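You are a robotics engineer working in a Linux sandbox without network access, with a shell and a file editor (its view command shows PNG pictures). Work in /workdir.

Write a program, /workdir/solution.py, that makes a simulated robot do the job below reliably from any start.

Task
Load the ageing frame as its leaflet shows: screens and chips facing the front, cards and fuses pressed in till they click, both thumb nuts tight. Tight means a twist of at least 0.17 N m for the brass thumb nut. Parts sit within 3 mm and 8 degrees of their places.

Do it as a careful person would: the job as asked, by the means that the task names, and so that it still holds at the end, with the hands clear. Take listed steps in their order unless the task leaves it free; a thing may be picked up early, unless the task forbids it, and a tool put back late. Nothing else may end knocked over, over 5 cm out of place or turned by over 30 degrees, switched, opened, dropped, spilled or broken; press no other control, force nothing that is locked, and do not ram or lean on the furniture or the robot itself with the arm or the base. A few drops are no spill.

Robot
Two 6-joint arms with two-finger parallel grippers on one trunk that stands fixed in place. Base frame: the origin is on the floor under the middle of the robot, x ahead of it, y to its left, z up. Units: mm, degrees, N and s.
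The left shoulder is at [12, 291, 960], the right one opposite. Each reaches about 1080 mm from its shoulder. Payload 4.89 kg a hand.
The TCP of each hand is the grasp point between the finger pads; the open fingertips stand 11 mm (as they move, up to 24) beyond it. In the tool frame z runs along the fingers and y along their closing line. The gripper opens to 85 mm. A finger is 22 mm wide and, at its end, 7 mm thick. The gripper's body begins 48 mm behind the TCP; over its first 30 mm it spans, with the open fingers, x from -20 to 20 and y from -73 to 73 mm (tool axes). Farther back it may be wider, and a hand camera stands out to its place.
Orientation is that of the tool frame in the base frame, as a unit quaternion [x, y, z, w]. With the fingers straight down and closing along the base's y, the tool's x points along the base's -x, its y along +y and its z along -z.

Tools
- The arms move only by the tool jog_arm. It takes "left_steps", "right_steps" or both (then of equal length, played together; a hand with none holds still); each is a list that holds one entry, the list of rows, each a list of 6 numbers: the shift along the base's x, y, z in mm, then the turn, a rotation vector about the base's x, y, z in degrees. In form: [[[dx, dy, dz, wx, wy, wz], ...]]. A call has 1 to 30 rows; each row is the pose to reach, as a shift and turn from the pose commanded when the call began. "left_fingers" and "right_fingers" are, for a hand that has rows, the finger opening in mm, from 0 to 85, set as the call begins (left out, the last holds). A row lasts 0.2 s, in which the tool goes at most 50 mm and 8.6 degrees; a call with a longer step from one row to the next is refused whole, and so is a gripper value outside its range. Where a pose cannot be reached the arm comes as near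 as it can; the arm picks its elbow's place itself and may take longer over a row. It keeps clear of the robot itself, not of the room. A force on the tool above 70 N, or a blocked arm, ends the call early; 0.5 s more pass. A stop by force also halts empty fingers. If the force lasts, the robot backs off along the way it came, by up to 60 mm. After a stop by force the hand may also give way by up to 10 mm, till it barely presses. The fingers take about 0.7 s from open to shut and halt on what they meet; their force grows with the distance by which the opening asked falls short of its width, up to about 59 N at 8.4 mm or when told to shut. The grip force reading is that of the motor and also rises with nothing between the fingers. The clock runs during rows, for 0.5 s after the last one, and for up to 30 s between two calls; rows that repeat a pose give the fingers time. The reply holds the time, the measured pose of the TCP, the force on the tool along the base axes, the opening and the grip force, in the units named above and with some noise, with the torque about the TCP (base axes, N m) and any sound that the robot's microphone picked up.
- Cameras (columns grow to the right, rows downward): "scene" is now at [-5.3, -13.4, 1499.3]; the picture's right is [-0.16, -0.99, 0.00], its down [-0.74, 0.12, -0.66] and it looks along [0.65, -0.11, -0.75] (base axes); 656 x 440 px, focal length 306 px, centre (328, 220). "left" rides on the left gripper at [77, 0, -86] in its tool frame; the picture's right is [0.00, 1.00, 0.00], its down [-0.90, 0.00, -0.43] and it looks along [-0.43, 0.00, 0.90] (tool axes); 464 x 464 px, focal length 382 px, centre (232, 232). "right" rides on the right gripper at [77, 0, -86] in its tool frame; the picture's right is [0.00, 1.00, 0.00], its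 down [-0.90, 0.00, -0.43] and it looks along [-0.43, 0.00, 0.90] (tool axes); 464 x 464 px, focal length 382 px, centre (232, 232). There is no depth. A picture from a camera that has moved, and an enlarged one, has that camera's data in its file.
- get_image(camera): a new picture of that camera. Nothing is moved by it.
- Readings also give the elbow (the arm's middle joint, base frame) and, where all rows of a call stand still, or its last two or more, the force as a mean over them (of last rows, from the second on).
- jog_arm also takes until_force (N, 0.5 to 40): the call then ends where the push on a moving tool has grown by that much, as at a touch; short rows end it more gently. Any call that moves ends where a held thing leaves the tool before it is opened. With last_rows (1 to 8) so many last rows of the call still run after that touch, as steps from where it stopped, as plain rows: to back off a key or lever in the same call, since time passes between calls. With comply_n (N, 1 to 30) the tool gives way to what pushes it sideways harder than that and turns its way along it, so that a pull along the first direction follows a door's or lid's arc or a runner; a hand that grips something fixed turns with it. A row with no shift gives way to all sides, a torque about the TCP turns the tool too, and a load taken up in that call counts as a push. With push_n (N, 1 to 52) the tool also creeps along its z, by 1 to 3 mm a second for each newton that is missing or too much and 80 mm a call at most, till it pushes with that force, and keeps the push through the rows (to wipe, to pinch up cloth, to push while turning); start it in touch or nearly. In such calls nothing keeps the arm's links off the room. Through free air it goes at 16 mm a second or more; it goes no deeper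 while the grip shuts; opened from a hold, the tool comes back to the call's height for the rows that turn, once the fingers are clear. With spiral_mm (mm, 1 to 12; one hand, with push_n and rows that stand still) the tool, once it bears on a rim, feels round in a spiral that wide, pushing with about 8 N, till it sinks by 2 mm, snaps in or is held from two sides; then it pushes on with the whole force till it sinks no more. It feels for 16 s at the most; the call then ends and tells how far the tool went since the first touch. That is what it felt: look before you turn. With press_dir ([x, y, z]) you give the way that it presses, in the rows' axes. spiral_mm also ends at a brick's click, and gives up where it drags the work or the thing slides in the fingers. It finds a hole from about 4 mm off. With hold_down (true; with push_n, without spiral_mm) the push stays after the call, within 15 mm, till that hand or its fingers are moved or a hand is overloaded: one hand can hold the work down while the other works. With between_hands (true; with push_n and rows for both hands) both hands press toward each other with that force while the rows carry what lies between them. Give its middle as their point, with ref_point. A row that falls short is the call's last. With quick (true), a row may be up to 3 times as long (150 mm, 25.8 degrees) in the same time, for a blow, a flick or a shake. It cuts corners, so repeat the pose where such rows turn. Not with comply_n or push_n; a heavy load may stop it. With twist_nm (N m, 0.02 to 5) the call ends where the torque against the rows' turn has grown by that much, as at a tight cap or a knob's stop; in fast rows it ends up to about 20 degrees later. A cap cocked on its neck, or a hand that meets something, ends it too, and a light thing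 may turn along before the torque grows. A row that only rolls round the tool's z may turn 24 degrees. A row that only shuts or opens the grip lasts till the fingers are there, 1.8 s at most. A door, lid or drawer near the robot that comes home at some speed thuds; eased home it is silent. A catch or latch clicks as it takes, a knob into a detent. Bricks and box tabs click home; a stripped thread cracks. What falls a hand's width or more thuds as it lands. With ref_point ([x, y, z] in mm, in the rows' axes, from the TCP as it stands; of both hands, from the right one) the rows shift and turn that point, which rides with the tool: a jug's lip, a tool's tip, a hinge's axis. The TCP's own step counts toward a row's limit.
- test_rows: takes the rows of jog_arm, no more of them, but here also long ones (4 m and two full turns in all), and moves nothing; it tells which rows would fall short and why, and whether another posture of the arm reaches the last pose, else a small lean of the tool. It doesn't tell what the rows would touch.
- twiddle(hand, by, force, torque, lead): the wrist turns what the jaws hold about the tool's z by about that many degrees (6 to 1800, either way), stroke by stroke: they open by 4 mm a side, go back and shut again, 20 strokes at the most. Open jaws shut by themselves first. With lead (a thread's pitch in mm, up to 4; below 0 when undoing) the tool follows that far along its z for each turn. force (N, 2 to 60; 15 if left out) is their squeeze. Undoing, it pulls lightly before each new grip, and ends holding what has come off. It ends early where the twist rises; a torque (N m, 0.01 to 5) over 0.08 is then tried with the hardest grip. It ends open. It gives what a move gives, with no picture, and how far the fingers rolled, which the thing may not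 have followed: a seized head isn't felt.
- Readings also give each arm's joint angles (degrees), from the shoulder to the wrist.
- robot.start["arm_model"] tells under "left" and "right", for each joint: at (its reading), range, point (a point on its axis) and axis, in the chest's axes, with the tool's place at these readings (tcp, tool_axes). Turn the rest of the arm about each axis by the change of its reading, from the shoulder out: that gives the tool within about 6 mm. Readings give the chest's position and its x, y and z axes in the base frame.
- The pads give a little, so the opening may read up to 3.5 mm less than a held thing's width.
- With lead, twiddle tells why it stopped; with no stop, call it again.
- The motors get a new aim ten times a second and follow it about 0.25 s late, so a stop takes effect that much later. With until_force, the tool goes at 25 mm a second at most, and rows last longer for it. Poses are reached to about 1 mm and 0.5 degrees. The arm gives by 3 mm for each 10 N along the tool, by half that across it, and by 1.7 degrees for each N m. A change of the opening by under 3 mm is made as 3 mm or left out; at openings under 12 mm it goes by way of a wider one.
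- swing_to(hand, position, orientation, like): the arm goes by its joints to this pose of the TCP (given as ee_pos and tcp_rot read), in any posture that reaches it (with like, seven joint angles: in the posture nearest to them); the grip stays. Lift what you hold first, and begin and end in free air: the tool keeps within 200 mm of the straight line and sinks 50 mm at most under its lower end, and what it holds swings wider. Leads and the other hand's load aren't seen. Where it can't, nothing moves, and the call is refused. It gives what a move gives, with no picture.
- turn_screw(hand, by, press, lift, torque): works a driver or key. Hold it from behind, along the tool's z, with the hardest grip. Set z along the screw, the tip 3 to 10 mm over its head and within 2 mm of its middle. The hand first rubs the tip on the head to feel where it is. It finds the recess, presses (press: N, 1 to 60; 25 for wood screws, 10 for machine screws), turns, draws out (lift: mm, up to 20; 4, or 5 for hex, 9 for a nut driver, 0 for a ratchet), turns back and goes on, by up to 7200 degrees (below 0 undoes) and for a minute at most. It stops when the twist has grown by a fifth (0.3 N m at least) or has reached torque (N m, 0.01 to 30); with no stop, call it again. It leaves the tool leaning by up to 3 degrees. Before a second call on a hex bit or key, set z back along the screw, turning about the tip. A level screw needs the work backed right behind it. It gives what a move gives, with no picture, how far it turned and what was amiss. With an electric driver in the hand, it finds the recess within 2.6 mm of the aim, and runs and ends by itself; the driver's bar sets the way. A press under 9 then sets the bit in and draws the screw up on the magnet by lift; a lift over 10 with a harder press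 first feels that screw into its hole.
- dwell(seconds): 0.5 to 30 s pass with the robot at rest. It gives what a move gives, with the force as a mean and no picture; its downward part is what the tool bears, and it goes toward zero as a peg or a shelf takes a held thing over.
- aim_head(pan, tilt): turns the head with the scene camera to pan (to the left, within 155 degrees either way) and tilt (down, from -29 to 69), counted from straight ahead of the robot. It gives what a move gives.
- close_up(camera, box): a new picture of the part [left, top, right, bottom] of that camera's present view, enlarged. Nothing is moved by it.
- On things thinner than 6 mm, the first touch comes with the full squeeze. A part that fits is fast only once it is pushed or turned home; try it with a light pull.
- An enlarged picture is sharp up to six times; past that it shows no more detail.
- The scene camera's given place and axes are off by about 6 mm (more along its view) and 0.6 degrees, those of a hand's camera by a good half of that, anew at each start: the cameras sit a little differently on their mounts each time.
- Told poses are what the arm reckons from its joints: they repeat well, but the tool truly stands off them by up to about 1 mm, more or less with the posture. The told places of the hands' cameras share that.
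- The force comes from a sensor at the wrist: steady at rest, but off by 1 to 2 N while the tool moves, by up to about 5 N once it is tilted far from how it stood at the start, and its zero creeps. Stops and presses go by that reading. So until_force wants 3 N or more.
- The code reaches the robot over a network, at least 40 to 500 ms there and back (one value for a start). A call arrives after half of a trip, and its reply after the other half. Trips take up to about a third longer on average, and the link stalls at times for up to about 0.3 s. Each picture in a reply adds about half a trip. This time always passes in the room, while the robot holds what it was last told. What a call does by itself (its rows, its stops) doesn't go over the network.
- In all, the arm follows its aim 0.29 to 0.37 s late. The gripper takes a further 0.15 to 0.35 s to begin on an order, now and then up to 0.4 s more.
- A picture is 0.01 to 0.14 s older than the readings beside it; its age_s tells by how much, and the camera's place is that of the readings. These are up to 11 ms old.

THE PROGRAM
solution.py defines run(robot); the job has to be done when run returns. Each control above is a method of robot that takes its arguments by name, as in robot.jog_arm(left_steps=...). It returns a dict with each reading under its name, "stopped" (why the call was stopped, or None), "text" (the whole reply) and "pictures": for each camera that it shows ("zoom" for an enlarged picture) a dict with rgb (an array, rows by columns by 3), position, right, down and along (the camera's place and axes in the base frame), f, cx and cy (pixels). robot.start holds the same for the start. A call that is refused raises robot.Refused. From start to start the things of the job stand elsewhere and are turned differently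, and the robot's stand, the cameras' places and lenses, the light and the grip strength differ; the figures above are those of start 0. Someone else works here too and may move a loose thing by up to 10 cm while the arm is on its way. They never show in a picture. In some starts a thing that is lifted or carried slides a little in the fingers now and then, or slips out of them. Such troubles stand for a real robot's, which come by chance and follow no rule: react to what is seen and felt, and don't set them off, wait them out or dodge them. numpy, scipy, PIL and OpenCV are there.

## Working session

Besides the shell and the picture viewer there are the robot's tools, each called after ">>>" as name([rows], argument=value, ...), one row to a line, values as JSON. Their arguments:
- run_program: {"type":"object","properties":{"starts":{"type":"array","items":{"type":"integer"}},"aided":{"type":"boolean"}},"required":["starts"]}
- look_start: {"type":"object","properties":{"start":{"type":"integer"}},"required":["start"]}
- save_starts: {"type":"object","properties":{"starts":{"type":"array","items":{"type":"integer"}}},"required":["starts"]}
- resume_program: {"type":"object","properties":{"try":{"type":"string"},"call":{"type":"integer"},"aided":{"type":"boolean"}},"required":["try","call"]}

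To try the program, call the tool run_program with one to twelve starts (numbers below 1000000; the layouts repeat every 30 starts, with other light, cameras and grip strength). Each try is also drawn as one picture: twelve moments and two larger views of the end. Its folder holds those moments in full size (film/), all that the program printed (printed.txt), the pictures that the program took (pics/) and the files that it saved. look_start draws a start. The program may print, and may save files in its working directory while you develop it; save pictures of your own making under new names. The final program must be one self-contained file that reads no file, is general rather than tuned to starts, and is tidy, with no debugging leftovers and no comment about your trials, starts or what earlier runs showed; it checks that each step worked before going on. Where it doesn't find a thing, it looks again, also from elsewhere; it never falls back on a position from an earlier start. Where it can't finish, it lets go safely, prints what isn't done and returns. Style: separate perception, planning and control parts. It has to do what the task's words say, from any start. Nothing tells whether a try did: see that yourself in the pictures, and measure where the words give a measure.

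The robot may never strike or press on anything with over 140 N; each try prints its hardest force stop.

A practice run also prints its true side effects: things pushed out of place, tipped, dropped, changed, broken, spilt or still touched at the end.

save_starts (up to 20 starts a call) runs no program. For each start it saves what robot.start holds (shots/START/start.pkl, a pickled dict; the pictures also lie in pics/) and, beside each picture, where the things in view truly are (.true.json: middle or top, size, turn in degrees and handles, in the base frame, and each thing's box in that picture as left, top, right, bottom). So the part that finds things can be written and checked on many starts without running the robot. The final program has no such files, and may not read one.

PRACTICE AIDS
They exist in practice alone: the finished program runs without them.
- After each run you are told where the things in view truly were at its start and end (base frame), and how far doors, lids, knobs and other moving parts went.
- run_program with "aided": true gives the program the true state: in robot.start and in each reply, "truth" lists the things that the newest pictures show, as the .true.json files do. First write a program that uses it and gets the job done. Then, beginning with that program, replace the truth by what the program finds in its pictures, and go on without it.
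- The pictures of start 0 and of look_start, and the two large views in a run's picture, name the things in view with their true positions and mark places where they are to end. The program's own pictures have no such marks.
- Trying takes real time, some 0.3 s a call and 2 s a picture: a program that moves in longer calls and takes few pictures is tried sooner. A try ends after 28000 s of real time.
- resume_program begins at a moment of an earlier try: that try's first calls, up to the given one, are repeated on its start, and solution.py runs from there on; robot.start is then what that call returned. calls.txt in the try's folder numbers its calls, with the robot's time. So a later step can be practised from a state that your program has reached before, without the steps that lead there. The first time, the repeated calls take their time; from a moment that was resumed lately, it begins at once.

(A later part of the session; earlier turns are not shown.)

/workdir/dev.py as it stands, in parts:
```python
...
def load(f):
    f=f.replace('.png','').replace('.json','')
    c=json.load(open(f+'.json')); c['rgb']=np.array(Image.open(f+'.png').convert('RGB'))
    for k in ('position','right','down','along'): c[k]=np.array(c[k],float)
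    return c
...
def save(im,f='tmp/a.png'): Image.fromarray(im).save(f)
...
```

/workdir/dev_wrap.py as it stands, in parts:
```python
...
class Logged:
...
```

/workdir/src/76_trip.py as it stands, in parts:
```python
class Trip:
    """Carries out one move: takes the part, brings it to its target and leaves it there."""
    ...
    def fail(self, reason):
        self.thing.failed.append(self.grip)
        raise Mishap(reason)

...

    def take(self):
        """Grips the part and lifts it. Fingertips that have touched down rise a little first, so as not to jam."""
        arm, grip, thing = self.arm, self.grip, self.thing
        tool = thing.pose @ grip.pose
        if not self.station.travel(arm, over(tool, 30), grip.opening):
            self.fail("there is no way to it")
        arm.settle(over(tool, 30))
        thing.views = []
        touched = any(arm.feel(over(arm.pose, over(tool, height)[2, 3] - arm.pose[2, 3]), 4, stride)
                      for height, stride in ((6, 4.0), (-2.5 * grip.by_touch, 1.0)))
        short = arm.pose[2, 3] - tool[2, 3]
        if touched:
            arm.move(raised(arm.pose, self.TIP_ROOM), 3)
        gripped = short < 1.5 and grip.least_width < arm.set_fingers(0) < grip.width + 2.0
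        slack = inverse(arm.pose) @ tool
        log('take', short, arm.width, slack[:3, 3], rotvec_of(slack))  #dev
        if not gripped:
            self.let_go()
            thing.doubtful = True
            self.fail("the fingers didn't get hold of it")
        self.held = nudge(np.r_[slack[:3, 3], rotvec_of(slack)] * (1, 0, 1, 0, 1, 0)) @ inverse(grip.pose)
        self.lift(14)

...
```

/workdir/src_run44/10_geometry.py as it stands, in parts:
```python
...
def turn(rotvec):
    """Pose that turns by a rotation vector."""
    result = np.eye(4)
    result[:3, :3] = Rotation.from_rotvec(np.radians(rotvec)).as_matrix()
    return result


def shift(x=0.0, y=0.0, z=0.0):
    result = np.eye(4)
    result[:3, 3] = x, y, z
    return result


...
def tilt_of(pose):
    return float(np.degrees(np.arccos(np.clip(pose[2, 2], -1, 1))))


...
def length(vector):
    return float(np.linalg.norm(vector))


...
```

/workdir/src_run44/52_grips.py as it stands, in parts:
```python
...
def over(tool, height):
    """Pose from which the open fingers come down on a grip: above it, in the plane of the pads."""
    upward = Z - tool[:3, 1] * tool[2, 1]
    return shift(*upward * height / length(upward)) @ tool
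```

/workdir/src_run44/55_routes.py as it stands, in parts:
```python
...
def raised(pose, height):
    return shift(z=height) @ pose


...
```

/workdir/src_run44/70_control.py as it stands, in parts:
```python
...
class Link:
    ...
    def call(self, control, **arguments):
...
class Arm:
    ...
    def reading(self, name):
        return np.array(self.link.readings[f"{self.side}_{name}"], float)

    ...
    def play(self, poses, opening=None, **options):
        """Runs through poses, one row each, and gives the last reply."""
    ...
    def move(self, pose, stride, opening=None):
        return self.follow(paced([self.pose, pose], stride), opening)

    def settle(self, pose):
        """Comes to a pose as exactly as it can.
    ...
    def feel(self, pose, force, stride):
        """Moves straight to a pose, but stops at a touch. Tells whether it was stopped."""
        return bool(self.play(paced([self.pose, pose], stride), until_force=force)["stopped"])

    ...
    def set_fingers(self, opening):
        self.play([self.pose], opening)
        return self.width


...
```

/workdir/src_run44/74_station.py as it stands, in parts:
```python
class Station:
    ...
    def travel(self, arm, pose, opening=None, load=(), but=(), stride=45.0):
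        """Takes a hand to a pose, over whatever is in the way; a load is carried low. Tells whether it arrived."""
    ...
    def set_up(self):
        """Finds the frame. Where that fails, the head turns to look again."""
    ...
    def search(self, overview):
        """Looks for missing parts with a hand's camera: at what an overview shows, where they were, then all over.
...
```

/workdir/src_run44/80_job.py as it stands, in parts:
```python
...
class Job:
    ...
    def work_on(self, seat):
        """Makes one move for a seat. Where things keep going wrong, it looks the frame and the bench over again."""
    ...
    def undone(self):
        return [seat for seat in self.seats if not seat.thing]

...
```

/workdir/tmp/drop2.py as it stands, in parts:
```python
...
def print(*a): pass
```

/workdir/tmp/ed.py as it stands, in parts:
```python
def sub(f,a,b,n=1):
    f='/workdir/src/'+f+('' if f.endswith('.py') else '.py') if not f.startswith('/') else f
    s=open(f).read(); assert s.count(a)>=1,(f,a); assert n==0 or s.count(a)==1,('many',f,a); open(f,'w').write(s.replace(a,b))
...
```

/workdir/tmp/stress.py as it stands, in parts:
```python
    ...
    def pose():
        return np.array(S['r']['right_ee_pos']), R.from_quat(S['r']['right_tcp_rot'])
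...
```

>>> resume_program(try="057_start7", call=93, aided=true)

```text
start 7: the program ran to its end; ended at 220 s after 5 calls; force stops 0; side effects: none; picture: runs/058_start7/film.png
truly, at the start (base frame, mm): brown module cradle middle [490.0, 26.0, 766.0], turned -44.0 degrees; burn-in display middle [387.0, -85.0, 774.0], turned -45.0 degrees; brown module cradle middle [513.0, 70.0, 766.0], turned -44.0 degrees; burn-in display middle [411.0, -61.0, 774.0], turned -45.0 degrees; brown module cradle middle [557.0, 116.0, 766.0], turned -60.0 degrees; burn-in display middle [435.0, -37.0, 774.0], turned -45.0 degrees; brown module cradle middle [621.0, 196.0, 766.0], turned 19.0 degrees; burn-in display middle [460.0, -13.0, 774.0], turned -45.0 degrees; red clamp bar middle [758.0, -19.0, 744.0], turned -41.0 degrees; purple blade fuse middle [738.0, -421.0, 743.0], turned 74.0 degrees; green driver card middle [812.0, -288.0, 766.0], turned -45.0 degrees; purple blade fuse middle [617.0, -379.0, 743.0], turned 92.0 degrees; green driver card middle [836.0, -264.0, 766.0], turned -45.0 degrees; purple blade fuse middle [740.0, -342.0, 755.0], turned -45.0 degrees; green driver card middle [884.0, -216.0, 766.0], turned -45.0 degrees; purple blade fuse middle [764.0, -318.0, 755.0], turned -45.0 degrees
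truly, at the end (base frame, mm): brown module cradle middle [490.0, 26.0, 766.0], turned -44.0 degrees; burn-in display middle [387.0, -85.0, 774.0], turned -45.0 degrees; brown module cradle middle [513.0, 70.0, 766.0], turned -44.0 degrees; burn-in display middle [411.0, -61.0, 774.0], turned -45.0 degrees; brown module cradle middle [557.0, 116.0, 766.0], turned -60.0 degrees; burn-in display middle [435.0, -37.0, 774.0], turned -45.0 degrees; brown module cradle middle [621.0, 196.0, 766.0], turned 19.0 degrees; burn-in display middle [460.0, -13.0, 774.0], turned -45.0 degrees; red clamp bar middle [758.0, -19.0, 744.0], turned -41.0 degrees; green driver card middle [812.0, -288.0, 766.0], turned -45.0 degrees; green driver card middle [836.0, -264.0, 766.0], turned -45.0 degrees; green driver card middle [884.0, -216.0, 766.0], turned -45.0 degrees; green driver card middle [909.0, -192.0, 766.0], turned -45.0 degrees; blue pattern card middle [860.0, -240.0, 766.0], turned -45.0 degrees; brass thumb nut middle [563.0, -260.0, 747.0], turned -142.0 degrees; brass thumb nut middle [601.0, -330.0, 747.0], turned -52.0 degrees
[('purple blade fuse', None), ('purple blade fuse', None), ('purple blade fuse', None), ('purple blade fuse', None)]
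[('purple blade fuse', None)]
time_s: 219.0
left_ee_pos: [379.9, 399.7, 1099.6]
left_tcp_rot: [0.0, 1.0, 0.0, 0.0]
left_ft_force: [0.0, 0.4, 1.0]
left_mean force: [-0.03, 0.45, 0.8]
left_moment: [-0.04, -0.02, 0.0]
left_grip_width: 85.3
left_gripper_force: 0.1
left_joint angles: [-21.1, -28.2, 0.0, 117.1, 88.9, 90.0, -21.1]
left_elbow: [-124.9, 341.0, 1334.9]
right_ee_pos: [740.2, -421.9, 764.8]
right_tcp_rot: [0.143, 0.99, -0.001, -0.002]
right_ft_force: [0.1, -0.1, -0.2]
right_mean force: [0.03, -0.25, -0.13]
right_moment:
[('purple blade fuse', None)]
[]
```

```bash
cd /workdir && ls runs/058_start7 runs/058_start7/pics; cat runs/058_start7/printed.txt | tail -5; python3 - <<'EOF'
from PIL import Image
import glob
fs=sorted(glob.glob('/workdir/runs/058_start7/pics/*.png'))
ims=[Image.open(f).convert('RGB') for f in fs if 'right' in f]
W=sum(i.width*2 for i in ims)
o=Image.new('RGB',(W,928))
x=0
for i in ims:
    o.paste(i.resize((i.width*2,i.height*2),Image.LANCZOS),(x,0)); x+=i.width*2
o.save('/workdir/tmp/a.png'); print(fs,o.size)
EOF
```

```text
runs/058_start7:
calls.txt
film
film.png
pics
printed.txt
solution.py

runs/058_start7/pics:
119_scene.json
119_scene.png
120_right.json
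120_right.png
122_scene.json
122_scene.png
123_right.json
123_right.png
right_ft_force: [0.1, -0.1, -0.2]
right_mean force: [0.03, -0.25, -0.13]
right_moment:
[('purple blade fuse', None)]
[]
['/workdir/runs/058_start7/pics/119_scene.png', '/workdir/runs/058_start7/pics/120_right.png', '/workdir/runs/058_start7/pics/122_scene.png', '/workdir/runs/058_start7/pics/123_right.png'] (1856, 928)
```

View /workdir/tmp/a.png

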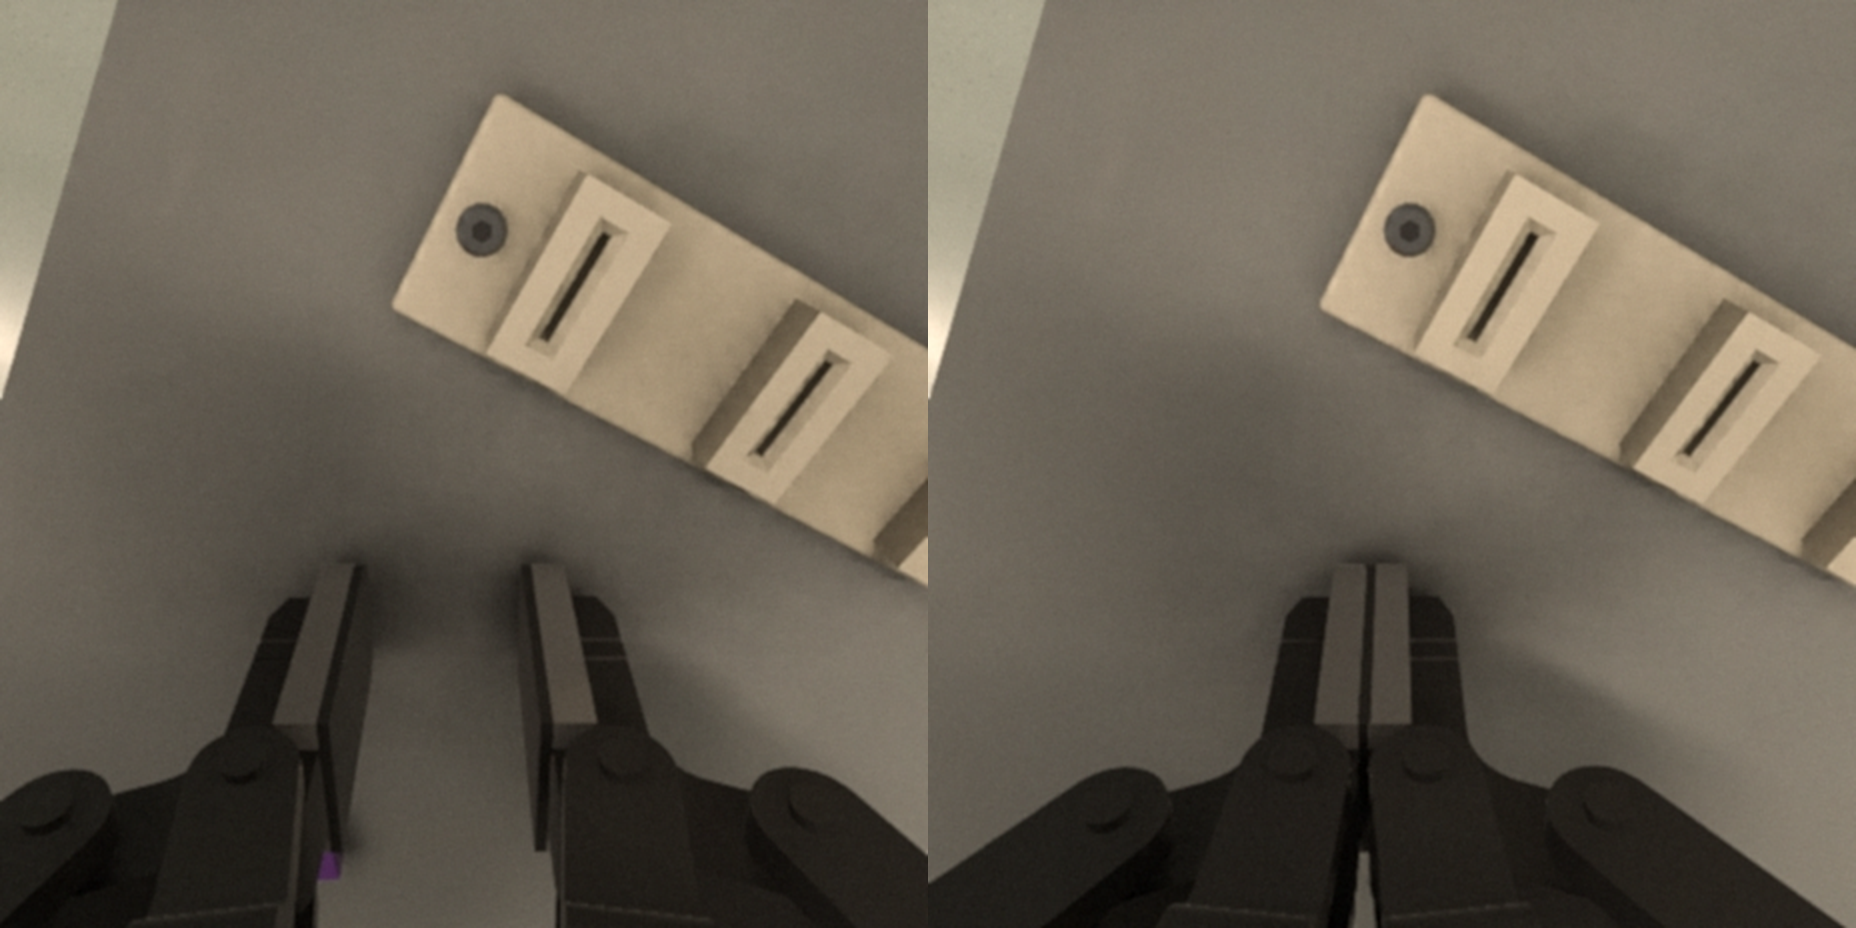

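```bash
cd /workdir && sed -n 1,100p src/70_control.py; grep -n "def truth_near" -A22 dev_wrap.py; python3 - <<'EOF'
import json,glob
f=sorted(glob.glob('/workdir/shots/7/pics/*scene.true.json')+glob.glob('/workdir/shots/7/*scene*.true.json'))
print(f)
d=json.load(open(f[0]))
print(str(d)[:600])
EOF
```

```text
# ======================================================================================================
# Control
# ======================================================================================================

class Trouble(Exception):
    """Something that the job can't get past."""


class Mishap(Exception):
    """A move went wrong, or doesn't suit any more; the job looks again and plans anew."""


class Link:
    """The robot's controls, with its newest readings. clicked tells that a catch was heard to take, and still holds."""

    def __init__(self, robot):
        self.robot, self.readings = robot, dict(robot.start)
        self.clicked = False

    def call(self, control, **arguments):
        try:
            reply = getattr(self.robot, control)(**arguments)
        except self.robot.Refused as refusal:
            raise Mishap(f"a call was refused ({refusal})") from refusal
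        self.readings.update(reply)
        heard = " ".join(line for line in reply["text"].splitlines() if line.startswith("heard"))
        for sound in re.findall("snap|click|pop", heard):
            self.clicked = sound != "pop"
        return reply


class Arm:
    """One arm. bias corrects its told poses, so that both arms agree on where the frame is."""

    RUN_UP = np.array([3.0, 3.0, 3.0, 1.2, 1.2, 1.2])

    def __init__(self, link, side):
        self.link, self.side = link, side
        self.chain = Chain(link.readings, side)
        self.bias = np.eye(4)
        self.bumps = 0

    def reading(self, name):
        return np.array(self.link.readings[f"{self.side}_{name}"], float)

    @property
    def pose(self):
        pose = shift(*self.reading("ee_pos"))
        pose[:3, :3] = Rotation.from_quat(self.reading("tcp_rot")).as_matrix()
        return self.bias @ pose

    @property
    def width(self):
        return float(self.reading("grip_width"))

    def solids(self):
        joints = self.reading("joint angles")[self.chain.used]
        return carried(self.pose, hand_solids(self.width)) + self.chain.solids(joints)

    def play(self, poses, opening=None, **options):
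        """Runs through poses, one row each, and gives the last reply."""
        if opening is not None:
            options[f"{self.side}_fingers"] = round(float(np.clip(opening, 0, WIDE_OPEN)), 1)
        origin = self.pose
        poses = paced([origin, poses[0]], 48.0, 8.4)[:-1] + poses
        for first in range(0, len(poses), 30):
            part = poses[first:first + 30]
            rows = [step_between(origin, pose).round(3).tolist() for pose in part]
            reply = self.link.call("jog_arm", **{f"{self.side}_steps": [rows]}, **options)
            origin = part[-1]
            if reply["stopped"] or length(step_between(self.pose, origin)) > 20:
                break
        return reply

    def follow(self, poses, opening=None):
        """Runs through poses in free air. Tells whether it arrived."""
        reply = self.play(poses + poses[-1:], opening)
        if reply["stopped"] and "left the tool" not in reply["stopped"]:
            self.bumps += 1
            if self.bumps > 3:
                raise Trouble("the arm keeps running into something")
        return not reply["stopped"] and length(step_between(self.pose, poses[-1])) < 5.0

    def move(self, pose, stride, opening=None):
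        return self.follow(paced([self.pose, pose], stride), opening)

    def settle(self, pose):
        """Comes to a pose as exactly as it can.

        The arm skips or rounds very short steps, so it takes a run-up; and it stops with some scatter, so that later
        misses are made up for only in part.
        """
        for share in (1, 1 / 2, 1 / 3):
            aim = stepped(self.pose, share * step_between(self.pose, pose))
            self.follow(paced([self.pose, stepped(aim, self.RUN_UP)], 8.0) + [aim])
            miss = step_between(self.pose, pose)
            log('settle', miss)  #dev
            if length(miss[:2]) < 0.3 and length(miss[3:]) < 0.4:
                break

19:def truth_near(station, thing):
20-    T = [t for t in station.link.readings.get('truth', []) if length(np.array(t['centre']) - thing.middle) < 32 and thing.kind.name.split()[-1] in t['name']]
21-    return [(station.bench.local(t['centre']), t['foot_top_z'], t['yaw'], t['tilt']) for t in T]
22-def truth_off(station, thing):
23-    k = thing.kind; pts = np.concatenate(k.bulk); mid = carry(thing.pose, (pts.min(0) + pts.max(0)) / 2)
24-    T = [t for t in station.link.readings.get('truth', []) if k.name.split()[-1] in t['name'] and length(np.array(t['centre']) - mid) < 22]
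25-    return [(((np.array(t['centre']) - mid) @ thing.pose[:3, :3]).round(1), t['tilt'], round(tilt_of(thing.pose)), t['foot_top_z']) for t in T[:1]]
26-_SKIP = ('time_s', 'left_', 'right_', 'chest', 'head pan')
27-class Logged:
28-    def __init__(self, robot, first=0):
29-        self.robot, self.start, self.Refused = robot, robot.start, robot.Refused
30-        DEV['n'] = first; DEV['file'] = open('log.txt', 'w'); self.out = open('replies.pkl', 'wb')
31-        pickle.dump((first, 'start', {}, _bare(robot.start)), self.out)
32-    def __getattr__(self, name):
33-        def call(**kw):
34-            try: r = getattr(self.robot, name)(**kw)
35-            except self.Refused as e:
36-                log('REFUSED', name, e); raise
37-            DEV['n'] += 1; DEV['t'] = r.get('time_s', DEV['t'])
38-            pickle.dump((DEV['n'], name, kw, _bare(r)), self.out); self.out.flush()
39-            words = ' | '.join(l for l in r['text'].splitlines() if l.strip() and not l.startswith(_SKIP) and 'joints allow' not in l).replace('the force on the tool changed by as much as was asked; the commanded pose now lies on the row\'s line, as far along as the tool got', 'touch')
40-            if name not in ('get_image', 'close_up'):
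41-                side = kw.get('hand') or ('left' if 'left_steps' in kw else 'right')
['/workdir/shots/7/pics/000_scene.true.json']
{'time_s': 0.0, 'things': [{'name': 'brown module cradle', 'centre': [490.0, 26.0, 766.0], 'size': [122.0, 20.0, 52.0], 'yaw': -44.0, 'tilt': 0, 'foot_top_z': [740.0, 792.0], 'box': [300, 228, 331, 259]}, {'name': 'burn-in display', 'centre': [387.0, -85.0, 774.0], 'size': [84.0, 60.0, 2.0], 'yaw': -45.0, 'tilt': 90, 'foot_top_z': [744.0, 804.0], 'box': [343, 256, 363, 280]}, {'name': 'brown module cradle', 'centre': [513.0, 70.0, 766.0], 'size': [122.0, 20.0, 52.0], 'yaw': -44.0, 'tilt': 0, 'foot_top_z': [740.0, 792.0], 'box': [286, 223, 317, 253]}, {'name': 'burn-in display', 'centre': [411.
```

```bash
cd /workdir && python3 - <<'EOF'
import glob,re,collections
C=collections.Counter(); ex=[]
for f in sorted(glob.glob('runs/0[2-4]*/log.txt')):
    L=open(f).read().splitlines(); grip=None
    for i,l in enumerate(L):
        m=re.search(r'MOVE (\w+).*? (left|right) (\(.*?\)) [\d.]+ from',l)
        if m: grip=(m.group(1), 'pinch' if 'pinch' in m.group(3) else 'touch' if 'touch' in m.group(3) else 'plain')
        if '] take ' in l and grip:
            prev=[x for x in L[max(0,i-4):i] if 'until_force' in x]
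            t=bool(prev) and 'touch' in prev[-1]
            C[grip+(t,)]+=1
            if grip[1]=='touch' and not t: ex.append((f,prev[-1][:130],l[:40]))
for k in sorted(C): print(k,C[k])
for e in ex[:15]: print(e)
EOF
```

```text
('clamp', 'pinch', False) 4
('clamp', 'plain', False) 113
('clamp', 'plain', True) 2
('cradle', 'pinch', False) 2
('cradle', 'plain', False) 494
('cradle', 'plain', True) 2
('cradle', 'touch', False) 13
('cradle', 'touch', True) 10
('display', 'pinch', False) 6
('display', 'plain', False) 495
('display', 'plain', True) 3
('display', 'touch', False) 62
('display', 'touch', True) 9
('driver', 'pinch', False) 7
('driver', 'pinch', True) 2
('driver', 'plain', False) 477
('driver', 'touch', False) 33
('driver', 'touch', True) 2
('fuse', 'pinch', False) 12
('fuse', 'pinch', True) 33
('fuse', 'plain', False) 449
('fuse', 'plain', True) 34
('fuse', 'touch', False) 47
('fuse', 'touch', True) 143
('pattern', 'pinch', False) 4
('pattern', 'plain', False) 129
('pattern', 'touch', False) 18
('thumb', 'pinch', False) 2
('thumb', 'pinch', True) 4
('thumb', 'plain', False) 196
('thumb', 'plain', True) 1
('runs/027_start42/log.txt', '[64 166s]   > jog_arm r 8 {until_force:4} [ 797.4 -106.   770.6] F [ 0.4 -0.2  0.8] M [0.06 0.05 0.01] w 59.20 g 0.20 ', '[65 168s] take -2.15 52.00 [-0.4   0.34 ')
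('runs/027_start42/log.txt', '[130 319s]   > jog_arm r 8 {until_force:4} [ 857.7 -248.8  770.9] F [0.3 0.4 0.6] M [-0.06  0.02  0.02] w 51.10 g 0.10 ', '[131 322s] take -2.18 12.80 [-3.85 -9.6 ')
('runs/027_start42/log.txt', '[146 392s]   > jog_arm r 9 {until_force:4} [ 850.3 -253.4  769.7] F [0.1 0.  0.7] M [ 0.   -0.01  0.  ] w 51.10 g 0.00 ', '[147 394s] take -2.31 43.90 [-0.07 -0.  ')
('runs/027_start42/log.txt', '[170 485s]   > jog_arm r 9 {until_force:4} [ 694.6 -276.3  792.8] F [-0.1  0.2  2. ] M [ 0.   -0.02  0.  ] w 41.50 g 0.10 ', '[171 487s] take -2.14 34.00 [-0.66  0.13')
('runs/027_start42/log.txt', '[444 1239s]   > jog_arm r 9 {until_force:4} [ 556.2 -107.2  794.4] F [1.  0.8 1. ] M [-0.12  0.16 -0.08] w 22.30 g 0.10 ', '[445 1241s] take -1.51 13.90 [-0.81 -3.7')
('runs/027_start42/log.txt', '[578 1532s]   > jog_arm r 9 {until_force:4} [433.8 -83.8 772.3] F [0.6 0.8 0. ] M [-0.13 -0.01 -0.04] w 72.50 g 0.10 ', '[579 1535s] take -2.72 66.50 [-1.32  0.0')
('runs/027_start42/log.txt', '[652 1731s]   > jog_arm r 9 {until_force:4} [451.7 -74.2 771. ] F [ 0.7 -2.   1.3] M [ 0.33 -0.03 -0.16] w 72.00 g 0.00 ', '[653 1733s] take -2.07 66.00 [ 1.84  0.3')
('runs/027_start43/log.txt', '[63 161s]   > jog_arm r 9 {until_force:4} [ 944.6 -228.5  793.9] F [ 0.8  0.  -0.6] M [0.01 0.12 0.03] w 58.90 g 0.10 ', '[64 163s] take -2.49 51.80 [ 0.33  0.44 ')
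('runs/027_start43/log.txt', '[247 681s]   > jog_arm r 8 {until_force:4} [ 735.3 -220.5  791.6] F [-0.6 -0.5  1.7] M [0.07 0.03 0.02] w 24.30 g 0.40 ', '[248 683s] take -0.71 18.90 [ 0.15 -0.02')
('runs/027_start43/log.txt', '[268 744s]   > jog_arm r 9 {until_force:4} [ 735.1 -220.5  791.4] F [0.  0.  1.9] M [-0.02  0.09  0.03] w 25.30 g 0.20 ', '[269 746s] take -0.91 18.90 [ 0.26 -0.3 ')
('runs/027_start43/log.txt', '[288 809s]   > jog_arm r 9 {until_force:4} [ 735.9 -220.1  791.4] F [-0.4  0.   2.7] M [-0.05  0.1   0.02] w 24.30 g 0.00 ', '[289 811s] take -0.91 18.90 [ 0.82 -0.34')
('runs/027_start43/log.txt', '[311 873s]   > jog_arm r 9 {until_force:4} [ 735.7 -220.9  791.6] F [ 0.2 -0.8  1.9] M [0.12 0.1  0.01] w 25.00 g 0.00 ', '[312 875s] take -0.71 18.90 [ 0.41  0.19')
('runs/027_start43/log.txt', '[331 940s]   > jog_arm r 8 {until_force:4} [ 735.1 -220.7  791.4] F [-0.2  0.   1.7] M [0.   0.04 0.03] w 25.30 g 0.70 ', '[332 942s] take -0.91 19.20 [-0.   -0.01')
('runs/027_start43/log.txt', '[488 1501s]   > jog_arm r 9 {until_force:4} [ 570.5 -228.3  766. ] F [-1.3 -0.6  2.9] M [ 0.12 -0.05 -0.02] w 21.80 g 0.20 ', '[489 1503s] take -1.59 14.10 [-0.95  0.5')
('runs/027_start43/log.txt', '[1775 4009s]   > jog_arm r 8 {until_force:4} [ 523.9 -109.9  783.4] F [-1.   0.3 -0.9] M [-0.01  0.03 -0.04] w 72.30 g 0.10 ', '[1776 4011s] take -2.29 65.60 [ 1.4   0.')
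```

```bash
cd /workdir && cat tmp/ed.py && python3 - <<'EOF'
import sys; sys.path.insert(0,'tmp')
from ed import sub
sub('76_trip.py','''        """Grips the part and lifts it. Fingertips that have touched down rise a little first, so as not to jam."""
        arm, grip, thing = self.arm, self.grip, self.thing
        tool = thing.pose @ grip.pose
        if not self.station.travel(arm, over(tool, 30), grip.opening):
            self.fail("there is no way to it")
        arm.settle(over(tool, 30))
        thing.views = []
        touched = any(arm.feel(over(arm.pose, over(tool, height)[2, 3] - arm.pose[2, 3]), 4, stride)
                      for height, stride in ((6, 4.0), (-2.5 * grip.by_touch, 1.0)))
        short = arm.pose[2, 3] - tool[2, 3]
        if touched:
            arm.move(raised(arm.pose, self.TIP_ROOM), 3)
''','''        """Grips the part and lifts it."""
        arm, grip, thing = self.arm, self.grip, self.thing
        tool = thing.pose @ grip.pose
        if not self.station.travel(arm, over(tool, 30), grip.opening):
            self.fail("there is no way to it")
        arm.settle(over(tool, 30))
        thing.views = []
        short = self.come_down(tool)
''')
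sub('76_trip.py','''    def take(self):
''','''    def come_down(self, tool):
        """Lowers the open fingers onto a grip, and gives the height by which they fell short of it.

        Beside a fuse the fingertips rise off the surface again, as they may jam if they shut while they bear on it.
        """
        arm, grip = self.arm, self.grip
        for height, stride in ((6, 4.0), (-2.5 * grip.by_touch, 1.0)):
            aim = over(tool, height)[2, 3]
            if arm.feel(over(arm.pose, aim - arm.pose[2, 3]), 4, stride):
                aim = arm.pose[2, 3]
                break
        reached = arm.pose[2, 3]
        if self.kind is FUSE and grip.by_touch:
            arm.move(raised(arm.pose, reached - aim + self.TIP_ROOM), 3)
        return reached - tool[2, 3]

    def take(self):
''')
EOF
cat > tmp/stress3.py <<'EOF'
_take = Trip.take
class Done(Exception): pass
def take(self):
    arm, grip = self.arm, self.grip
    tool = self.thing.pose @ grip.pose
    lean = 180 - tilt_of(tool)
    if not (self.kind is FUSE and grip.by_touch and isinstance(grip, Grip) and lean > 20): return _take(self)
    robot = self.station.link.robot
    rng = np.random.default_rng(int(robot.start['pictures']['scene']['rgb'].sum()))
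    self.station.travel(arm, over(tool, 30), grip.opening); arm.settle(over(tool, 30))
    centre = self.thing.middle; out = open('stress.txt', 'w'); t0 = time.time(); stats = {}
    def where(near):
        r = self.station.link.call('get_image', camera=arm.side)
        T = [t for t in r.get('truth', []) if 'blade fuse' in t['name'] and length(np.array(t['centre']) - near) < 12]
        return (np.array(T[0]['centre']), T[0]['yaw'], T[0]['tilt']) if T else None
    first = where(centre); drift = np.zeros(3); out.write(f'first {first}\n')
    for k in range(2000):
        if time.time() - t0 > 1300 or first is None: break
        variant = 'lift' if k % 2 == 0 else 'direct'
        u = rng.uniform((-2, -0.8, -0.9), (2, 0.8, 0.9)); side = tool[:3, 1]; fwd = np.cross(side, Z)
        aim = shift(*centre + drift + u[1] * fwd + u[2] * side) @ turn(Z * u[0]) @ shift(*-centre) @ tool
        arm.move(raised(aim, 5 + rng.uniform()), 8)
        goal = aim[2, 3] - 2.5
        if arm.feel(raised(arm.pose, goal - arm.pose[2, 3]), 4, 1.0): goal = arm.pose[2, 3]
        z0 = arm.pose[2, 3]; f0 = arm.reading('ft_force')[2]
        if variant == 'lift': arm.move(raised(arm.pose, z0 - goal + 1.2), 3)
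        z1 = arm.pose[2, 3]
        r = arm.play([arm.pose], 0); w = arm.width
        out.write(f"{k} {variant} z {z0:.1f} lag {z0 - goal:.1f} up {z1 - z0:.1f} F0 {f0} m {length(r[arm.side + '_mean force']):.1f} w {w} {u.round(2)} {r['stopped']}\n"); out.flush()
        s = stats.setdefault(variant, [0, 0, 0]); s[0] += 1; s[1] += 'limit' in (r['stopped'] or ''); s[2] += not 18 < w < 20
        arm.set_fingers(grip.opening)
        bad = r['stopped'] or not 18 < w < 20
        if k % 5 == 4 or bad:
            now = where(first[0] + drift); out.write(f'  now {now} last {first[0] + drift}\n')
            if now is None or bad and (abs(now[1] - first[1]) > 6 or now[2] != first[2]) or 'limit' in (r['stopped'] or ''): break
            drift = (now[0] - first[0]) * (1, 1, 0)
    print(round(lean), stats, w, drift); raise Done
Trip.take = take
def run(robot):
    job = Job(Logged(robot)); job.seats = [s for s in job.seats if s.kind is FUSE]
    job.station.review = lambda seats: None
    try: job.station.set_up()
    except Trouble: return
    try:
        while job.undone(): job.work_on(job.undone()[0])
    except (Done, Trouble) as e: print(type(e).__name__)
EOF
python3 build.py tmp/stress3.py && python3 -c "import solution"
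```

```text
def sub(f,a,b,n=1):
    f='/workdir/src/'+f+('' if f.endswith('.py') else '.py') if not f.startswith('/') else f
    s=open(f).read(); assert s.count(a)>=1,(f,a); assert n==0 or s.count(a)==1,('many',f,a); open(f,'w').write(s.replace(a,b))
def cut(f,a,b,new=''):
    """replaces from a up to (not including) b; b None = end of file"""
    f='/workdir/src/'+f+('' if f.endswith('.py') else '.py')
    s=open(f).read(); i=s.index(a); j=len(s) if b is None else s.index(b,i+1); open(f,'w').write(s[:i]+new+s[j:])
2776 lines
```

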